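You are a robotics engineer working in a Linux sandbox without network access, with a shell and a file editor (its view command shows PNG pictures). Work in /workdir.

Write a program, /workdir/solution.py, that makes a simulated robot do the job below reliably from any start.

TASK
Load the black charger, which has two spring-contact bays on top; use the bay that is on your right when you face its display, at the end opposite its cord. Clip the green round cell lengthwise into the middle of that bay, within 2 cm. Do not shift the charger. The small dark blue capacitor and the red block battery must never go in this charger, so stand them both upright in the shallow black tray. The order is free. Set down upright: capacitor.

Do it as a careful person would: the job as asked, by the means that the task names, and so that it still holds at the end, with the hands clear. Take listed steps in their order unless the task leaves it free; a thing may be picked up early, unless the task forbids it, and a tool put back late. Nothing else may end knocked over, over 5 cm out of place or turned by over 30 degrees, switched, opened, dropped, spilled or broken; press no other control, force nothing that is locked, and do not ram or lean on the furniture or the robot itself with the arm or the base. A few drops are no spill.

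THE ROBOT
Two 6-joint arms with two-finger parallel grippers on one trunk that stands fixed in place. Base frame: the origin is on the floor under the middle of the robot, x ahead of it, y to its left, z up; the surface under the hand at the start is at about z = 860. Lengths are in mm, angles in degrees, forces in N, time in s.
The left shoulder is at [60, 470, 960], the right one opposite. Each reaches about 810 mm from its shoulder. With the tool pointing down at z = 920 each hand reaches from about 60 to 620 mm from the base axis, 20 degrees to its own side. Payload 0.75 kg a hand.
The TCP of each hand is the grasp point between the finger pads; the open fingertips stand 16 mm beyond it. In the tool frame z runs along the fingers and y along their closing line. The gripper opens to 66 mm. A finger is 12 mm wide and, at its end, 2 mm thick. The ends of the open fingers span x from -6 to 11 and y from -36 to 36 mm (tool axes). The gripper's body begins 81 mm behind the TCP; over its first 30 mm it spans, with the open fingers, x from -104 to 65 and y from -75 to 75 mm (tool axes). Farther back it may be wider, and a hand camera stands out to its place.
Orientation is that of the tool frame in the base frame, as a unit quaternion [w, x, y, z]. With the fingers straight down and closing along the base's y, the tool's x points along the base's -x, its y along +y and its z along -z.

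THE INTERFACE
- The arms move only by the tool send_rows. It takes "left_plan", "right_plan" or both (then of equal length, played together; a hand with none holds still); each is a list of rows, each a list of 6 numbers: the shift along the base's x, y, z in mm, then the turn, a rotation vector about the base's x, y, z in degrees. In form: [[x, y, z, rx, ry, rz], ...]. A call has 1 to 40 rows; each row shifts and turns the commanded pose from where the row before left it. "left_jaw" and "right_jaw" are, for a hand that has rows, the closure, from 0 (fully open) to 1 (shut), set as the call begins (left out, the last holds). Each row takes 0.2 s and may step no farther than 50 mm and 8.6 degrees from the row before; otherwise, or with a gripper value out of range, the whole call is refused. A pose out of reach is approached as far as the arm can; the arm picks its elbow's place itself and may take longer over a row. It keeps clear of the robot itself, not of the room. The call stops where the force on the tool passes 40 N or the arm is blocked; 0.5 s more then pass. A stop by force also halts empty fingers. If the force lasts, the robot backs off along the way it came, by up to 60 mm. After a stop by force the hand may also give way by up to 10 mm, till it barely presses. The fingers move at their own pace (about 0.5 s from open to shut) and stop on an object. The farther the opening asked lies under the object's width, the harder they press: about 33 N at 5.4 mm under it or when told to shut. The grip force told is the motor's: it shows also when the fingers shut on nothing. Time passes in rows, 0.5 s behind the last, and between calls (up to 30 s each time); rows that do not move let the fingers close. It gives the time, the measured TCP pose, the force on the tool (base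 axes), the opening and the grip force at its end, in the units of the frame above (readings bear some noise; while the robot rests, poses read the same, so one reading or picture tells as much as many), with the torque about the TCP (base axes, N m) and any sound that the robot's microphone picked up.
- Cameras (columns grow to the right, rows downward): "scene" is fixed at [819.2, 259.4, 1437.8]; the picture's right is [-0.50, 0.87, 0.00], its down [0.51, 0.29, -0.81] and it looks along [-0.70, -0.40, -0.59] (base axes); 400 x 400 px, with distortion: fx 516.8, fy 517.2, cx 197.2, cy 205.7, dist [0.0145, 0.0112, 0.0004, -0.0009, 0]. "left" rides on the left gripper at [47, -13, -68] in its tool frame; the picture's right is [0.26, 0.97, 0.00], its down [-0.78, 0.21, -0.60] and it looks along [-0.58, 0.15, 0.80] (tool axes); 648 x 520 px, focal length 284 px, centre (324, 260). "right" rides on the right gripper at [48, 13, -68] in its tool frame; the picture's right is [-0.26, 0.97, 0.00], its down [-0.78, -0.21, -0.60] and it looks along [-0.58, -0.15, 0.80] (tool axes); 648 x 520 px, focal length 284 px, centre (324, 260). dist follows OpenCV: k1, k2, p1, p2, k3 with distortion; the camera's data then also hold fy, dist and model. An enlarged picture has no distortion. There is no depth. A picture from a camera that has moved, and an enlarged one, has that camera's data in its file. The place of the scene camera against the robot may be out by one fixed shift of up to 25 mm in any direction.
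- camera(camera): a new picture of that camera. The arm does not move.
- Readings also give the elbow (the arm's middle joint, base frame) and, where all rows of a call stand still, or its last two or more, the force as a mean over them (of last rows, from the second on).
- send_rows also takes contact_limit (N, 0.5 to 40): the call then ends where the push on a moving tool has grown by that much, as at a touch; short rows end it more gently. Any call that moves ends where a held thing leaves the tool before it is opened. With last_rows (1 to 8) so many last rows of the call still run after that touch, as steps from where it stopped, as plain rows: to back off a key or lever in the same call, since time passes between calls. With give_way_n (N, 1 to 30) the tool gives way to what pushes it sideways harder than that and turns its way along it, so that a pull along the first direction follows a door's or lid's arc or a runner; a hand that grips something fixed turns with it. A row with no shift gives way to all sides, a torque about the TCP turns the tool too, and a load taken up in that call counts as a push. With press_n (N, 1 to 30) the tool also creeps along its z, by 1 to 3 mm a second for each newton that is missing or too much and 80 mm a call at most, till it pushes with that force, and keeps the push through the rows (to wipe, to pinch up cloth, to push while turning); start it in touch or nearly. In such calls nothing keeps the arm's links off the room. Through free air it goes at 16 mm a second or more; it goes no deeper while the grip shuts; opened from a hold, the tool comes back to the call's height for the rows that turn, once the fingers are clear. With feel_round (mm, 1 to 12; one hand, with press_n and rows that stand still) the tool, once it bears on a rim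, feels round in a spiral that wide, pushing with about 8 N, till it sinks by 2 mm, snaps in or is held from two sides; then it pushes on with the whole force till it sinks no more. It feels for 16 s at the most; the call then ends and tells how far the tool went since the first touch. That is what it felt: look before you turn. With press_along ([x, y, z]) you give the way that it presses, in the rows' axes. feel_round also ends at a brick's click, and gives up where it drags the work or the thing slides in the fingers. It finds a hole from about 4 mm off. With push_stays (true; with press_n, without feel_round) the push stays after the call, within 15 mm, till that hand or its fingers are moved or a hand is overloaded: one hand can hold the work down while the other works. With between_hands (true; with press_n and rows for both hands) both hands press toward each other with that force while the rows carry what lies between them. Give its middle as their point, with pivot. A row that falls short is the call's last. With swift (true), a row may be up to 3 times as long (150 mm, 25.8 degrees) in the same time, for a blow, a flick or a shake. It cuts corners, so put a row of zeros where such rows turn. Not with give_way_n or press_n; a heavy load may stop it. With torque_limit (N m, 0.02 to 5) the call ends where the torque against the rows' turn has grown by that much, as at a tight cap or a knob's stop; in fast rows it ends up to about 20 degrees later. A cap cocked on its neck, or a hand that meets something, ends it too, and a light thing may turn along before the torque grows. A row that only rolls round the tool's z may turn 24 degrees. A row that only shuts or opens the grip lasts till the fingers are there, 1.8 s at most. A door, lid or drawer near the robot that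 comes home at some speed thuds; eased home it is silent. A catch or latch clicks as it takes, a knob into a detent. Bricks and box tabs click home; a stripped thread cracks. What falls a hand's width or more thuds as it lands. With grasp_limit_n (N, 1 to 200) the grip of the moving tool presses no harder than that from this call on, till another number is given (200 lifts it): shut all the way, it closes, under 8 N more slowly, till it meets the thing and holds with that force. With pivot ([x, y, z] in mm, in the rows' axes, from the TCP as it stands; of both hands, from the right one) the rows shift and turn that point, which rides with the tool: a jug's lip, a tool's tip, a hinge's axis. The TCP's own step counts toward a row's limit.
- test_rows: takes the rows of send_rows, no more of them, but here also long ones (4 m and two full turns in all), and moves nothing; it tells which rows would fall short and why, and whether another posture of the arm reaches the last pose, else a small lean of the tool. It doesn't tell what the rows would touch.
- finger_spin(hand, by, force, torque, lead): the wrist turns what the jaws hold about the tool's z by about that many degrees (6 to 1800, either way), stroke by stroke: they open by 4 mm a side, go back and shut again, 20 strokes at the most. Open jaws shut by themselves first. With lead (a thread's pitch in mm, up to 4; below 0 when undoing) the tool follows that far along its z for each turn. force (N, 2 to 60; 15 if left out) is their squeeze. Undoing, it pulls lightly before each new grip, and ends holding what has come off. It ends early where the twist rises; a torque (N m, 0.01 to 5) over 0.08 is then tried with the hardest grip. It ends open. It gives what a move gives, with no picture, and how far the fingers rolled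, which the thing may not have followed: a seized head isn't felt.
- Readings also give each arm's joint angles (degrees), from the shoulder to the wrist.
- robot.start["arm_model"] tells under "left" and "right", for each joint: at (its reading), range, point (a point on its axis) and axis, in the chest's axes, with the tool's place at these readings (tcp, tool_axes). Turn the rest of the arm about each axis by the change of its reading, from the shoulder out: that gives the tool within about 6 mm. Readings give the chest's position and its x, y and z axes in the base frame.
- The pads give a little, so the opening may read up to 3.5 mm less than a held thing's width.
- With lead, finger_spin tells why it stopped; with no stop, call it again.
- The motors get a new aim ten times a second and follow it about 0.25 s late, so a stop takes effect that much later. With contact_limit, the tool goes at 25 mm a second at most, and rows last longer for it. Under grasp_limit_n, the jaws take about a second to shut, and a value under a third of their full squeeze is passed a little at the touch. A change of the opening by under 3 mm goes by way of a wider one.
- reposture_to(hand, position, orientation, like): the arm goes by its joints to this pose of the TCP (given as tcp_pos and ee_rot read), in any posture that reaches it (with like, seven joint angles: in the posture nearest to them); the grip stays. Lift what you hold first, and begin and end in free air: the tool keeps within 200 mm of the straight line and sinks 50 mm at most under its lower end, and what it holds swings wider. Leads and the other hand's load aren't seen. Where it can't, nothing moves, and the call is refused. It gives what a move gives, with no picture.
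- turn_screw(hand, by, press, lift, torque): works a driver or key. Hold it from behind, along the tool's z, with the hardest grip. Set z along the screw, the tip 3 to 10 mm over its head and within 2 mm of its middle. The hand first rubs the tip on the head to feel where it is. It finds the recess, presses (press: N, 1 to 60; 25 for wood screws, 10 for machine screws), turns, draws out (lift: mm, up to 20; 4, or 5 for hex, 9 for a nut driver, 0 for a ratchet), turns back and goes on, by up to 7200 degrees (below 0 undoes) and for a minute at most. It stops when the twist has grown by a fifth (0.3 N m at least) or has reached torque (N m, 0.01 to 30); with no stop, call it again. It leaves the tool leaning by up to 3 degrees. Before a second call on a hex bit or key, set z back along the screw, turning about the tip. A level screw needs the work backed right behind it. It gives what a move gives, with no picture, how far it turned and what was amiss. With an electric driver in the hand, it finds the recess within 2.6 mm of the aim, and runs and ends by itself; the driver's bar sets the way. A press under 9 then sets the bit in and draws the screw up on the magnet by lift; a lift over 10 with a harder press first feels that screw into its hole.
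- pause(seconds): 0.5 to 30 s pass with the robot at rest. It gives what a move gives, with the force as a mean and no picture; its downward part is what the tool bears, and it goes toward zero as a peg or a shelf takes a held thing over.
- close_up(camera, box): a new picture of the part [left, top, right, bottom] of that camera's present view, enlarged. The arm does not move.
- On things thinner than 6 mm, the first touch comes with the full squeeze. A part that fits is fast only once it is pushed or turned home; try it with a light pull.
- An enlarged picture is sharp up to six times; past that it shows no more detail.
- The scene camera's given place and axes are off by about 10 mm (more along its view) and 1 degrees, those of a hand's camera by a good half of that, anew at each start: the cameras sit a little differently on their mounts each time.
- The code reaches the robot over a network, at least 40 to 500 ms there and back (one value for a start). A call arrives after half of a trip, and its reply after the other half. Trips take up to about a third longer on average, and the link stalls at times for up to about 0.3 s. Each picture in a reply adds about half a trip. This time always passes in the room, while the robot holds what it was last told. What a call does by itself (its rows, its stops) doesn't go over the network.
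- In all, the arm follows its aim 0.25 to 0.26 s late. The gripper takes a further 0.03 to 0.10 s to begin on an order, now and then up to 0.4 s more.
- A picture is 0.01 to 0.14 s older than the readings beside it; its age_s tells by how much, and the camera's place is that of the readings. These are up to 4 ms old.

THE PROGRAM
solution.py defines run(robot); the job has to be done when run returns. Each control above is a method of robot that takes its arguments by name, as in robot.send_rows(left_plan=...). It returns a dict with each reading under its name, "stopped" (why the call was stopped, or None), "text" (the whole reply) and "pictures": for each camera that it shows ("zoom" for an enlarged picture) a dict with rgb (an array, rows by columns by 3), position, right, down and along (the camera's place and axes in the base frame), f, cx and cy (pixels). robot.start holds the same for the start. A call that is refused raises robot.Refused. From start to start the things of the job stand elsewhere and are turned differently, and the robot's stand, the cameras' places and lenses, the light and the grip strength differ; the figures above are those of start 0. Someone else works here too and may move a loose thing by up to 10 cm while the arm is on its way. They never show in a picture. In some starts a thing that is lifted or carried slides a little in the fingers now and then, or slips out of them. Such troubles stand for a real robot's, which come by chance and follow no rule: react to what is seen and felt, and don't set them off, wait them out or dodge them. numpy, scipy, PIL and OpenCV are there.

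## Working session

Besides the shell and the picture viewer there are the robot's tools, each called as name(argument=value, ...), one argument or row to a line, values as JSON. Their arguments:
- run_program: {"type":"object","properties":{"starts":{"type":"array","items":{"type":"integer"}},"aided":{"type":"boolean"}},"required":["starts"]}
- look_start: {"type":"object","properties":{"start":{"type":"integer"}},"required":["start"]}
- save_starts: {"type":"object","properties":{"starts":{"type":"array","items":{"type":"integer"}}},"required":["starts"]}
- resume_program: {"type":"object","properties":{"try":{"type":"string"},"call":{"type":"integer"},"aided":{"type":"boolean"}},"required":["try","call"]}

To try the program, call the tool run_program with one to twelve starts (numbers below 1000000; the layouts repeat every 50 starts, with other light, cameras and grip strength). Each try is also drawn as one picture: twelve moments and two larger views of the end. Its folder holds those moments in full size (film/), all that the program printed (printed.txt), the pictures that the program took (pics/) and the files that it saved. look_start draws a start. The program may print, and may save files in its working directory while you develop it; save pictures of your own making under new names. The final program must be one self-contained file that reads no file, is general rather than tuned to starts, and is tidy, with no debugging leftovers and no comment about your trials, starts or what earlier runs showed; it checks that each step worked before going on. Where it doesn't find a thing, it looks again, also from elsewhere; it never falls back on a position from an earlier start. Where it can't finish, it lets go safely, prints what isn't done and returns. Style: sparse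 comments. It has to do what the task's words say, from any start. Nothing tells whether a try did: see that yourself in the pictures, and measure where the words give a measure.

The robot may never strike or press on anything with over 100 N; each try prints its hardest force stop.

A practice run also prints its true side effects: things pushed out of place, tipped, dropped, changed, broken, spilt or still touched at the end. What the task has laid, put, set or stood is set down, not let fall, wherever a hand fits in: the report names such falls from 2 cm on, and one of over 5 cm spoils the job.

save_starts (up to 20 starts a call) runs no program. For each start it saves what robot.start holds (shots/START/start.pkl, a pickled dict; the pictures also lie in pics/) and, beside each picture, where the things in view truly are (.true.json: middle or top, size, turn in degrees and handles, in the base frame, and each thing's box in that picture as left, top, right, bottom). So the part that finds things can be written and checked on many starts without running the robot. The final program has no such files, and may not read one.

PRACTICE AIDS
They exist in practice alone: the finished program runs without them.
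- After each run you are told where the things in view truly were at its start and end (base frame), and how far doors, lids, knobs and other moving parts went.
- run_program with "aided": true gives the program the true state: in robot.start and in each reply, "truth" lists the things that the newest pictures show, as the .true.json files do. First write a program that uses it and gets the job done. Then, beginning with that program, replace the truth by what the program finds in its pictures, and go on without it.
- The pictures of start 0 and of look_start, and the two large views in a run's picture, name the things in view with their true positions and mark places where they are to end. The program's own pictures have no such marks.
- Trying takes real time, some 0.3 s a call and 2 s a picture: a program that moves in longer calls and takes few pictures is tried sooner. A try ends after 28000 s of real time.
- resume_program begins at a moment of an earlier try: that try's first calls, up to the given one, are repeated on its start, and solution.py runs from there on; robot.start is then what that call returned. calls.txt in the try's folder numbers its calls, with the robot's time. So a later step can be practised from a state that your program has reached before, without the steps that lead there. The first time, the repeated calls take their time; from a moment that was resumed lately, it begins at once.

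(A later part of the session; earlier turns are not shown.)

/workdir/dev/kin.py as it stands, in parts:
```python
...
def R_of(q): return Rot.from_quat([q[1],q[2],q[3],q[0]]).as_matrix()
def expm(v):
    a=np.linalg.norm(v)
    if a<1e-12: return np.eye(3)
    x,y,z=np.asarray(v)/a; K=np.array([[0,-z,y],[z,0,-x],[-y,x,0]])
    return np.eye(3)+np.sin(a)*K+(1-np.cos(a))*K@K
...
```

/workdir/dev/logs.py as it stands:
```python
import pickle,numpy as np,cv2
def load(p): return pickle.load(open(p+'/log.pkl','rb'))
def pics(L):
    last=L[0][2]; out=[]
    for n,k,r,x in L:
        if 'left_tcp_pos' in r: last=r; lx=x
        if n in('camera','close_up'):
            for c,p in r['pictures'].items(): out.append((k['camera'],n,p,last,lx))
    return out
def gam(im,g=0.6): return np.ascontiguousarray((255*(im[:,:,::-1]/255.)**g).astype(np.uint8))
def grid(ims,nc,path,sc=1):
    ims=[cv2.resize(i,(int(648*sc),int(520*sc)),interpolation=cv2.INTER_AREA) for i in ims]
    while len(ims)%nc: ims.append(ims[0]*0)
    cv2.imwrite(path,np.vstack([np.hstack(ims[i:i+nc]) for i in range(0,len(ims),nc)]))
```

View /workdir/dev/t.png

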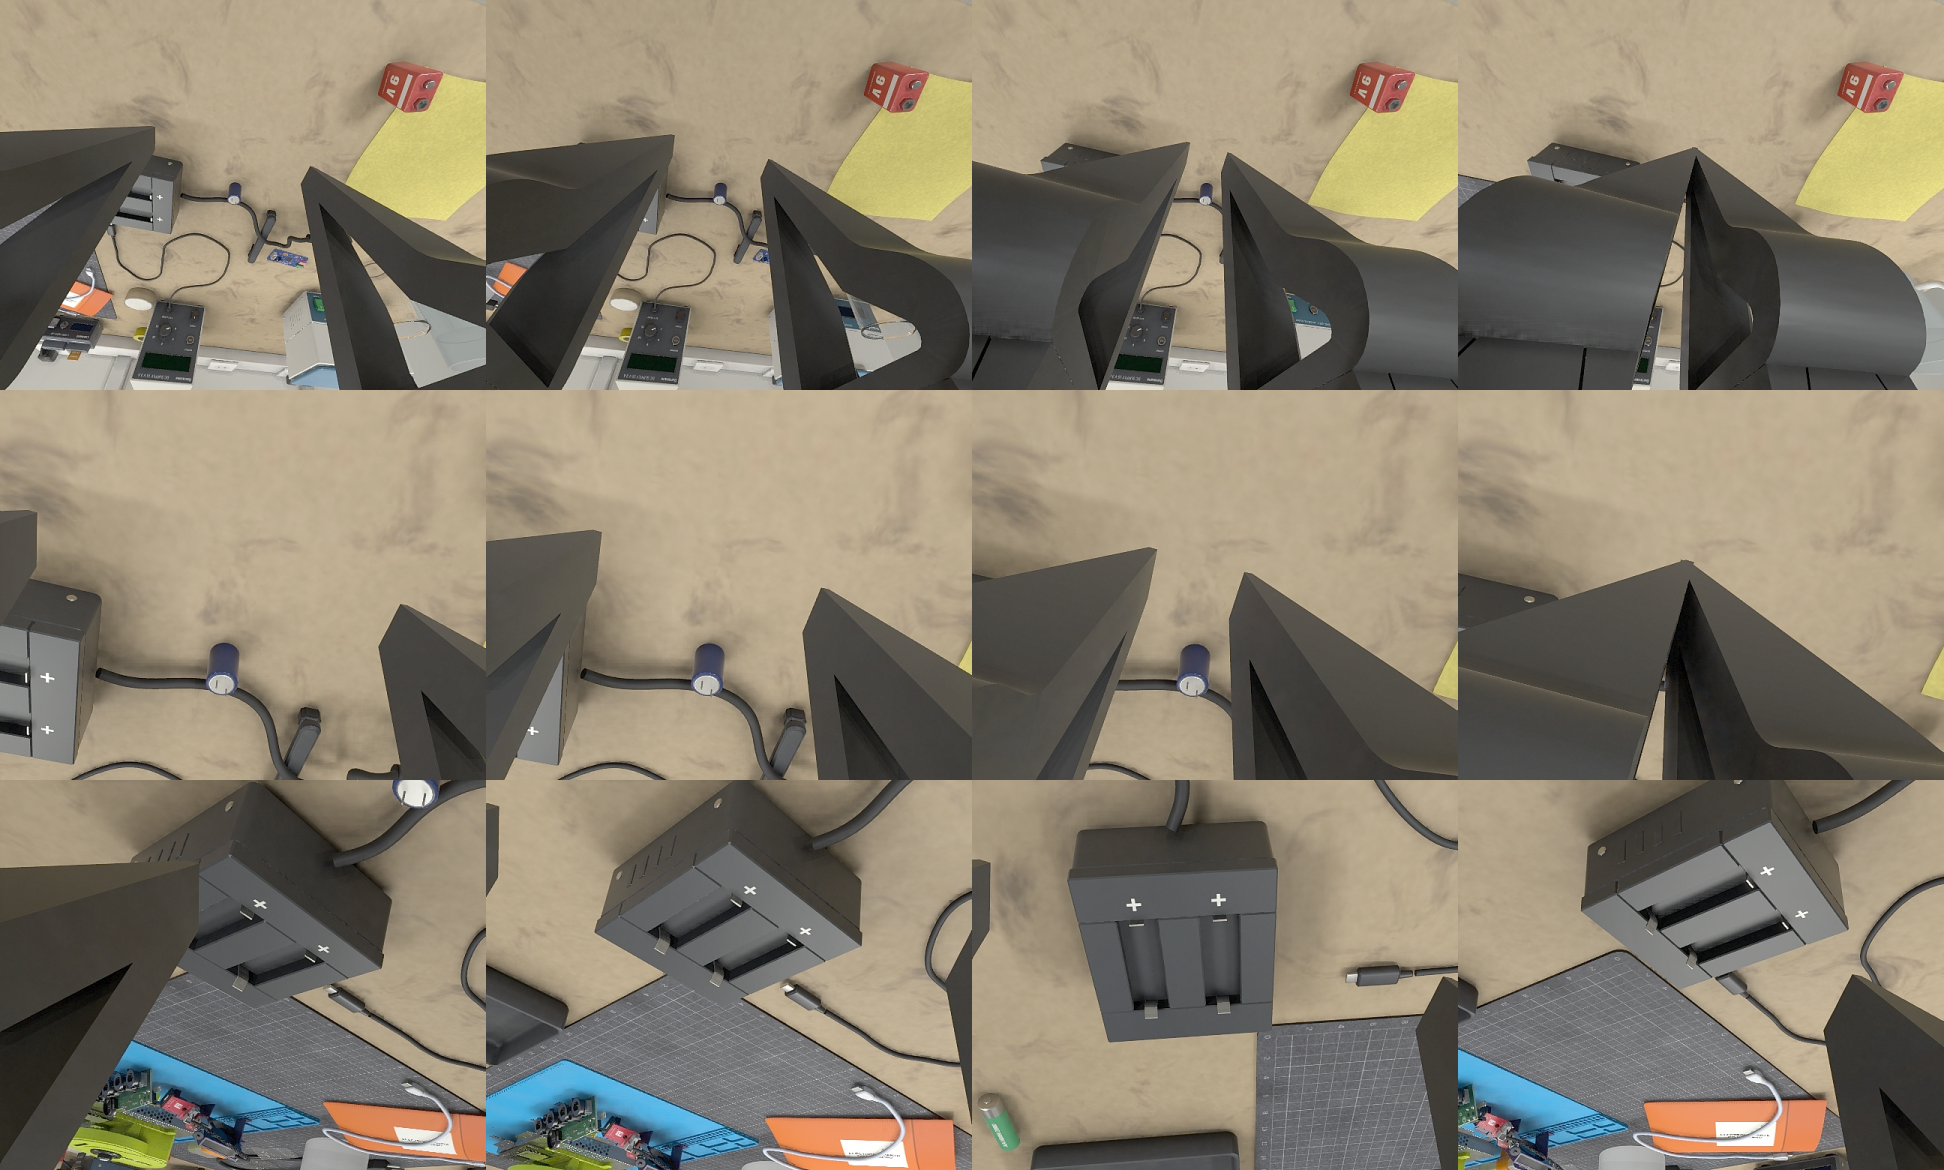

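```bash
cd /workdir; python3 -c "
import sys; sys.path.insert(0,'dev')
from logs import *
from kin import *
np.set_printoptions(precision=3,suppress=True,linewidth=170)
for s in (0,3,5,6,19,33):
    S=pickle.load(open(f'shots/{s}/start.pkl','rb'))
    for h in('left','right'):
        p=S['pictures'][h]; R=R_of(S[h+'_ee_rot'])
        print(s,h,R.T@(p['position']-S[h+'_tcp_pos']),R.T@p['right'],R.T@p['along'],p['f'],[k for k in p if k not in('rgb','position','right','down','along','f')])
P=pics(load('runs/005_start19'))
i=[k for k,p in enumerate(P) if p[0]=='right'][0]
ims=[gam(p[2]['rgb'],0.5) for p in (P[1],P[3],P[5],P[i+1],P[i+3],P[i+5])]
grid(ims,3,'dev/t.png',1)
"
```

```text
0 left [ 47.622 -12.211 -68.246] [0.256 0.967 0.001] [-0.578  0.153  0.802] 284.5 ['cx', 'cy', 'age_s']
0 right [ 47.016  13.351 -67.735] [-0.256  0.967 -0.001] [-0.577 -0.152  0.802] 284.5 ['cx', 'cy', 'age_s']
3 left [ 46.981 -11.882 -67.566] [0.256 0.967 0.001] [-0.576  0.152  0.803] 284.5 ['cx', 'cy', 'age_s']
3 right [ 47.407  13.057 -67.823] [-0.256  0.967  0.001] [-0.577 -0.153  0.802] 284.5 ['cx', 'cy', 'age_s']
5 left [ 47.212 -12.65  -68.621] [ 0.253  0.967 -0.002] [-0.577  0.153  0.803] 284.5 ['cx', 'cy', 'age_s']
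5 right [ 46.407  12.728 -67.774] [-0.257  0.966 -0.001] [-0.576 -0.153  0.803] 284.5 ['cx', 'cy', 'age_s']
6 left [ 47.312 -12.714 -68.548] [ 0.256  0.967 -0.001] [-0.576  0.153  0.803] 284.5 ['cx', 'cy', 'age_s']
6 right [ 47.408  11.621 -67.836] [-0.255  0.967 -0.   ] [-0.578 -0.152  0.802] 284.5 ['cx', 'cy', 'age_s']
19 left [ 47.623 -12.609 -68.45 ] [0.258 0.966 0.001] [-0.578  0.154  0.802] 284.5 ['cx', 'cy', 'age_s']
19 right [ 48.155  13.347 -68.02 ] [-0.256  0.967 -0.   ] [-0.578 -0.153  0.801] 284.5 ['cx', 'cy', 'age_s']
33 left [ 47.182 -13.212 -68.153] [ 0.257  0.966 -0.   ] [-0.577  0.154  0.802] 284.5 ['cx', 'cy', 'age_s']
33 right [ 46.986  11.847 -68.216] [-0.256  0.967 -0.   ] [-0.576 -0.152  0.803] 284.5 ['cx', 'cy', 'age_s']
```

View /workdir/dev/t.png

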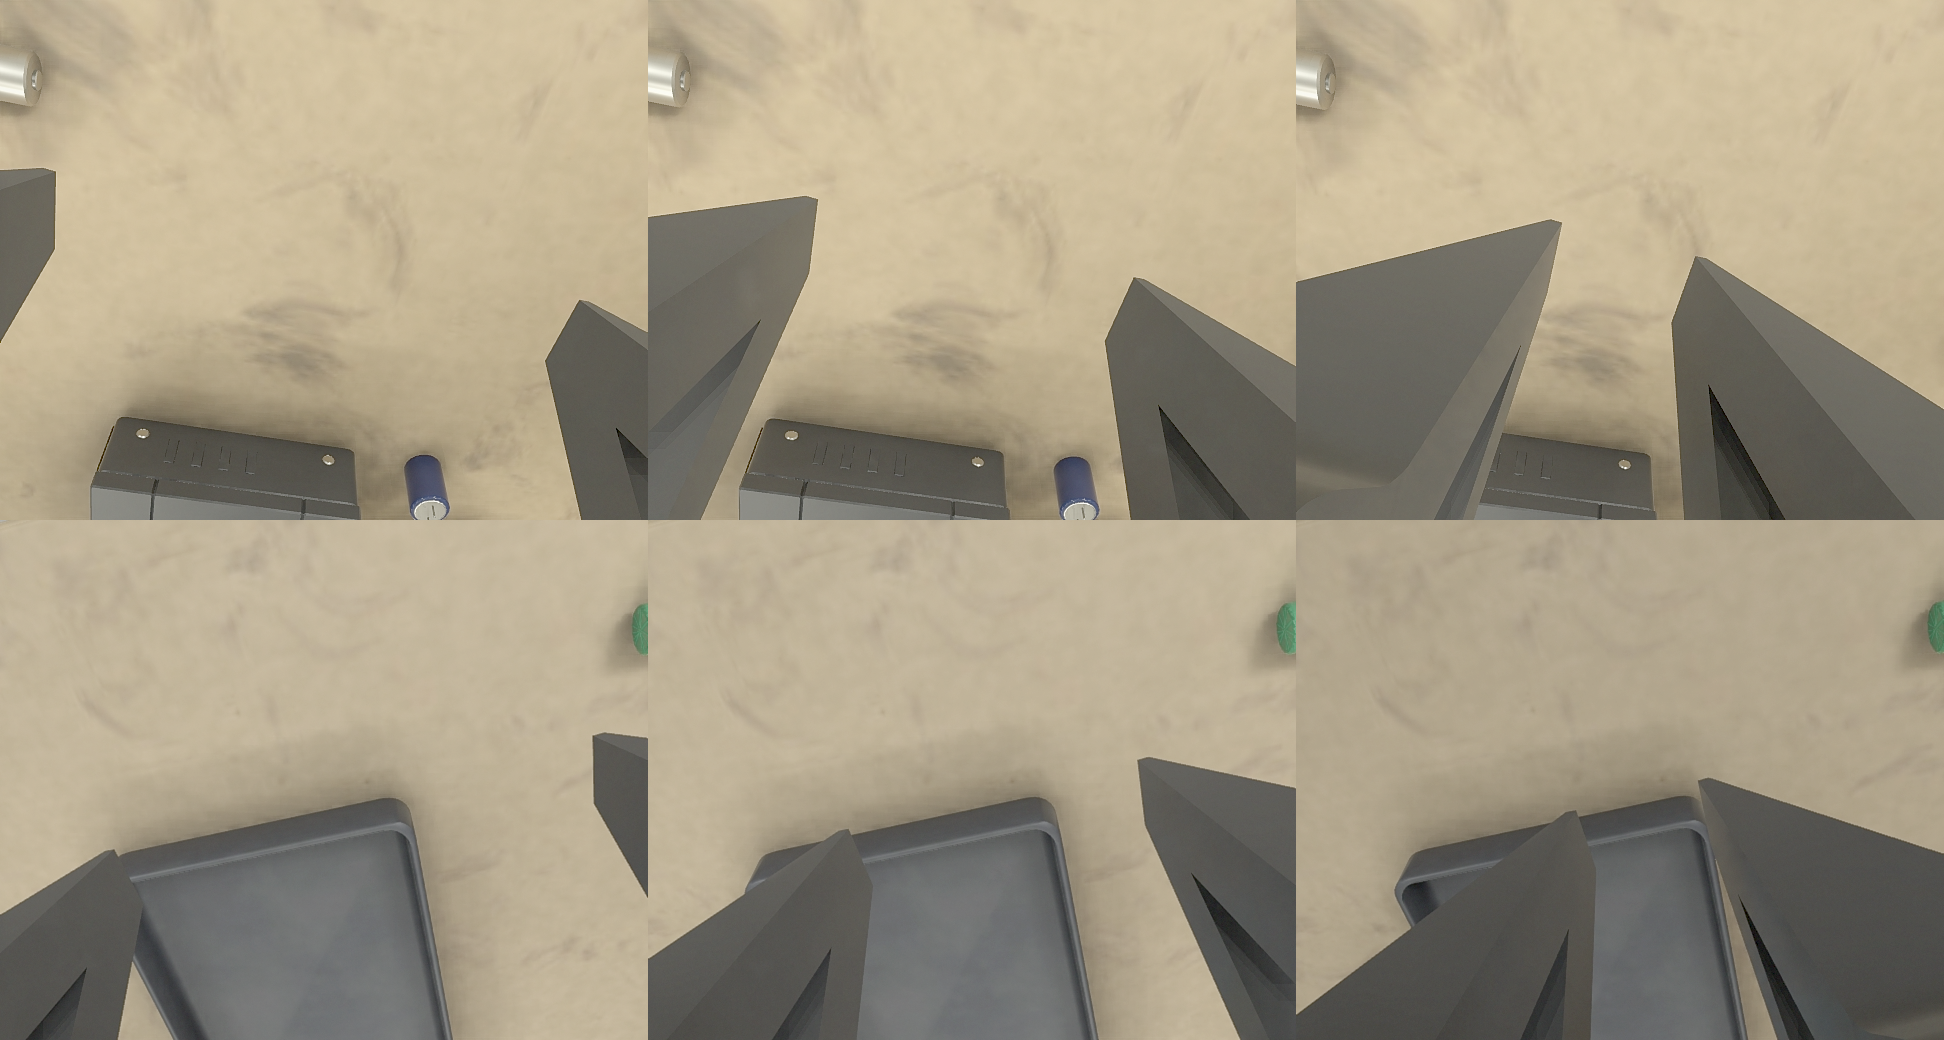

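```bash
cd /workdir; cat > dev/a3.py <<'E'
import pickle,json,numpy as np,cv2
np.set_printoptions(precision=2,suppress=True,linewidth=170)
rows={k:[] for k in('table','rechargeable cell','capacitor','block battery','cell charger','antistatic tray','cleaning cloth')}
crops=[]
for s in range(40):
    S=pickle.load(open(f'shots/{s}/start.pkl','rb'))
    for c in('left','right','scene'):
        im=S['pictures'][c]['rgb'].astype(float)
        l=np.log(im+6); a=l[...,0]-l[...,1]; b=l[...,1]-l[...,2]
        m=(a>0.03)&(a<0.4)&(b>0.12)&(b<0.6)&(im[...,1]>60)
        T=np.median(im[m],0); lt=np.log(T+6); rows['table'].append([lt[0]-lt[1],lt[1]-lt[2],T[1]])
        for th in json.load(open(f'shots/{s}/pics/000_{c}.true.json'))['things']:
            if th['name'] in rows and 'box' in th:
                x0,y0,x1,y1=th['box']; 
                if min(x1-x0,y1-y0)<9: continue
                w=(x1-x0)//4; h=(y1-y0)//4; p=l[y0+h:y1-h,x0+w:x1-w].reshape(-1,3)-lt
                if len(p)<4: continue
                if th['name']=='capacitor': p=p[p[:,1]<np.percentile(p[:,1],35)]
                p=np.median(p,0); rows[th['name']].append([p[0]-p[1],p[1]-p[2],p[1]])
for k,v in rows.items():
    v=np.array(v); print(k,len(v)); print(np.percentile(v,[0,5,50,95,100],axis=0).T)
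E
python3 dev/a3.py
```

```text
table 120
[[  0.04   0.11   0.16   0.21   0.24]
 [  0.21   0.25   0.3    0.35   0.42]
 [ 99.   111.   133.   166.   176.  ]]
rechargeable cell 108
[[-0.85 -0.78 -0.64 -0.35 -0.  ]
 [-0.17  0.01  0.11  0.16  0.24]
 [-0.68 -0.36 -0.06  0.03  0.07]]
capacitor 79
[[-0.25 -0.22 -0.14 -0.05  0.02]
 [-0.75 -0.69 -0.59 -0.32 -0.23]
 [-1.99 -1.7  -1.5  -0.1   0.21]]
block battery 77
[[ 0.32  0.41  0.76  1.    1.02]
 [-0.27 -0.24 -0.1   0.02  0.11]
 [-1.37 -1.23 -0.96 -0.51 -0.27]]
cell charger 116
[[-0.2  -0.19 -0.16 -0.07 -0.04]
 [-0.34 -0.31 -0.28 -0.16 -0.09]
 [-1.86 -1.36 -0.94 -0.41 -0.15]]
antistatic tray 107
[[-0.19 -0.18 -0.16 -0.05  0.03]
 [-0.34 -0.32 -0.3  -0.13 -0.  ]
 [-1.76 -1.6  -0.85 -0.64 -0.61]]
cleaning cloth 77
[[-0.09 -0.08 -0.07 -0.04  0.01]
 [ 0.47  0.48  0.5   0.55  0.62]
 [ 0.13  0.21  0.27  0.41  0.44]]
```

```bash
cd /workdir; cat > dev/a4.py <<'E'
# joint fit of finger edges and camera mounts
import sys; sys.path.insert(0,'dev')
from logs import *
from kin import *
from scipy.optimize import least_squares
np.set_printoptions(precision=2,suppress=True,linewidth=170)
def nominal(h):
    s=1 if h=='left' else -1
    A=np.array([[0.256*s,0.967,0],[-0.776,0.206*s,-0.597],[-0.577,0.153*s,0.802]]).T
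    return np.array([47.3,-12.6*s,-68.1]),Rot.from_matrix(A).as_matrix()
D=[]
for s in(0,5,6,19):
    P=pics(load(f'runs/005_start{s}'))
    for h in('left','right'):
        Q=[p for p in P if p[0]==h][:6]
        for p in Q: D.append((s,h,p[2],p[3][h+'_grip_width']))
keys=sorted({(d[0],d[1]) for d in D})
def edges(g,w):
    # g: tip thickness, ridge dx/dz dy/dz, far edge dx/dz dy/dz, half width, gap offset
    out=[]
    for s in(1,-1):
        f=lambda v:np.array([v[0],s*(v[1]+w/2+g[6]),v[2]])
        A=f([g[5],0,16]);B=f([-g[5],0,16]);Ao=f([g[5],g[0],16])
        out+=[(A,B,0.15,0.85),(Ao,f([g[5]+g[1]*35,g[0]+g[2]*35,-19]),0.03,1),(B,f([-g[5]+g[3]*35,g[4]*35,-19]),0.05,1),(A,Ao,0.4,0.6)]
    return out
def proj(P,cam,h,pic):
    p,A=nominal(h); A=expm(np.radians(cam[3:]))@A; v=(P-p-cam[:3])@A
    return v[...,:2]/v[...,2:]*pic['f']+[pic['cx'],pic['cy']]
g=np.array([1.5,0.2,0.3,-0.2,0,6,0.]); cams={k:np.zeros(6) for k in keys}
tan={}
for i,d in enumerate(D):
    im=cv2.GaussianBlur(d[2]['rgb'].astype(np.float32),(0,0),0.7); tan[i]=(im[...,0]+im[...,1])/2-0.5*im[...,2]
# seed the mount from tips found in the plain pictures
for k in keys:
    obs=[]
    for i,d in enumerate(D):
        if (d[0],d[1])==k and d[2]['f']<300: obs.append((i,d))
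    best=None
    for dx in np.arange(-12,13,1.):
      for dy in np.arange(-12,13,1.):
        for dz in np.arange(-12,13,2.):
            c=np.array([dx,dy,dz,0,0,0]); sc=0
            for i,d in obs[:2]:
                E=edges(g,d[3]); P=np.array([E[0][0]*.8+E[0][1]*.2,E[0][0]*.2+E[0][1]*.8,E[1][0]*.9+E[1][1]*.1,E[4][0]*.8+E[4][1]*.2,E[4][0]*.2+E[4][1]*.8,E[5][0]*.9+E[5][1]*.1])
                u=proj(P,c,d[1],d[2]); n=np.array([[-1,0],[-1,0],[0,-1],[1,0],[1,0],[0,-1]])*3
                a=(u+n).astype(int);b=(u-n).astype(int)
                sc+=np.clip(tan[i][a[:,1],a[:,0]]-tan[i][b[:,1],b[:,0]],-30,50).sum()
            if best is None or sc>best[0]: best=(sc,c)
    cams[k]=best[1].astype(float); print(k,best)
for span in(8,6,4,3,2,1.5):
    M=[]
    for i,d in enumerate(D):
        E=edges(g,d[3]); z=d[2]['f']/284.5
        for j,(a,b,t0,t1) in enumerate(E):
            if j%4==3 and (span>3 or z<2): continue
            t=np.linspace(t0,t1,2 if j%4==3 else 12); P=a+t[:,None]*(b-a)
            c=cams[d[0],d[1]]; u=proj(P,c,d[1],d[2]); dv=proj(b,c,d[1],d[2])-proj(a,c,d[1],d[2]); n=np.array([dv[1],-dv[0]])/np.linalg.norm(dv)
            mid=proj(np.mean([E[j//4*4+1][1],E[j//4*4+2][1],E[j//4*4][0]],0),c,d[1],d[2])
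            if n@(u[0]-mid)<0: n=-n
            k=np.arange(-span*z*2,span*z*2+.01,0.25) if span>4 else np.arange(-span*z,span*z+.01,0.25)
            xy=(u[:,None]+k[None,:,None]*n-0.5).astype(np.float32)
            v=cv2.remap(tan[i],xy[...,0],xy[...,1],cv2.INTER_LINEAR,borderValue=np.nan); gr=v[:,6:]-v[:,:-6]; kk=k[3:-3]
            for m in range(len(t)):
                if np.isnan(gr[m]).any() or gr[m].max()<18: continue
                w=np.clip(gr[m]-0.6*gr[m].max(),0,None); M.append((i,j,t[m],u[m]+n*(w@kk/w.sum()),n))
    I=np.array([m[0] for m in M]);Jx=np.array([m[1] for m in M]);T=np.array([m[2] for m in M]);U=np.array([m[3] for m in M]);N=np.array([m[4] for m in M])
    def res(x):
        g=x[:7]; r=np.zeros(len(M))
        for i,d in enumerate(D):
            E=np.array([[e[0],e[1]] for e in edges(g,d[3])]); m=I==i; c=x[7+6*keys.index((d[0],d[1])):][:6]
            P=E[Jx[m],0]+T[m,None]*(E[Jx[m],1]-E[Jx[m],0]); r[m]=((proj(P,c,d[1],d[2])-U[m])*N[m]).sum(1)
        return np.r_[r,(x[7:].reshape(-1,6)/[8,8,8,.6,.6,.6]).ravel(),g[4]*20]
    x=np.r_[g,np.concatenate([cams[k] for k in keys])]
    o=least_squares(res,x,loss='soft_l1',f_scale=0.5,max_nfev=12); g=o.x[:7]
    for n,k in enumerate(keys): cams[k]=o.x[7+6*n:13+6*n]
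    print(span,len(M),np.median(np.abs(o.fun)),g.round(3).tolist())
for k in keys: print(k,cams[k])
pickle.dump((g,cams),open('dev/fing.pkl','wb'))
ims=[]
for i in (12*2,12*2+2,12*2+4,12*3+6,12*3+9,12*3+11):
    d=D[i]; im=gam(d[2]['rgb'])
    for a,b,_,_ in edges(g,d[3]):
        u=proj(np.array([a,b]),cams[d[0],d[1]],d[1],d[2])-.5; cv2.line(im,tuple((u[0]*16).astype(int)),tuple((u[1]*16).astype(int)),(0,0,255),1,cv2.LINE_AA,4)
    ims.append(im)
grid(ims,3,'dev/t.png')
E
time python3 dev/a4.py
```

```text
(0, 'left') (np.float32(563.79535), array([-4.,  1.,  2.,  0.,  0.,  0.]))
(0, 'right') (np.float32(347.59116), array([ 2.,  5., -4.,  0.,  0.,  0.]))
(5, 'left') (np.float32(600.0), array([  3.,   2., -12.,   0.,   0.,   0.]))
(5, 'right') (np.float32(452.11398), array([-3.,  0., -4.,  0.,  0.,  0.]))
(6, 'left') (np.float32(536.4861), array([-5.,  5.,  2.,  0.,  0.,  0.]))
(6, 'right') (np.float32(590.68713), array([-8., -5., -2.,  0.,  0.,  0.]))
(19, 'left') (np.float32(600.0), array([-8.,  2.,  8.,  0.,  0.,  0.]))
(19, 'right') (np.float32(380.20062), array([ 0., -4.,  4.,  0.,  0.,  0.]))
8 2506 0.34084720560960324 [1.643, 0.215, 0.399, -0.328, 0.086, 4.958, 0.016]
6 2477 0.30665184804393125 [1.654, 0.208, 0.439, -0.337, 0.094, 4.992, -0.021]
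4 2444 0.19214075336475264 [1.93, 0.2, 0.446, -0.354, 0.1, 4.963, -0.067]
3 2500 0.20077987879038672 [1.587, 0.193, 0.458, -0.354, 0.099, 5.037, -0.054]
2 2508 0.19811867194381047 [1.593, 0.194, 0.457, -0.353, 0.099, 5.035, -0.055]
1.5 2509 0.14561040233328454 [1.602, 0.194, 0.457, -0.353, 0.099, 5.036, -0.058]
(0, 'left') [-5.25  0.25  3.05 -0.06 -0.28 -0.28]
(0, 'right') [-1.32  4.2   1.25 -0.58 -0.08 -0.43]
(5, 'left') [  1.94   1.37 -12.79  -0.32   0.31  -0.24]
(5, 'right') [-2.05 -0.11 -6.91 -0.17 -0.37  0.02]
(6, 'left') [-6.09  4.96  1.1  -0.14  0.17 -0.31]
(6, 'right') [-8.11 -4.16 -1.19  0.09 -0.55  0.5 ]
(19, 'left') [-8.73  2.03  8.68 -0.21  0.19 -0.03]
(19, 'right') [-1.32 -3.61  3.96 -0.02  0.5   0.1 ]
real	2m3.140s
user	2m5.455s
sys	0m0.661s
```

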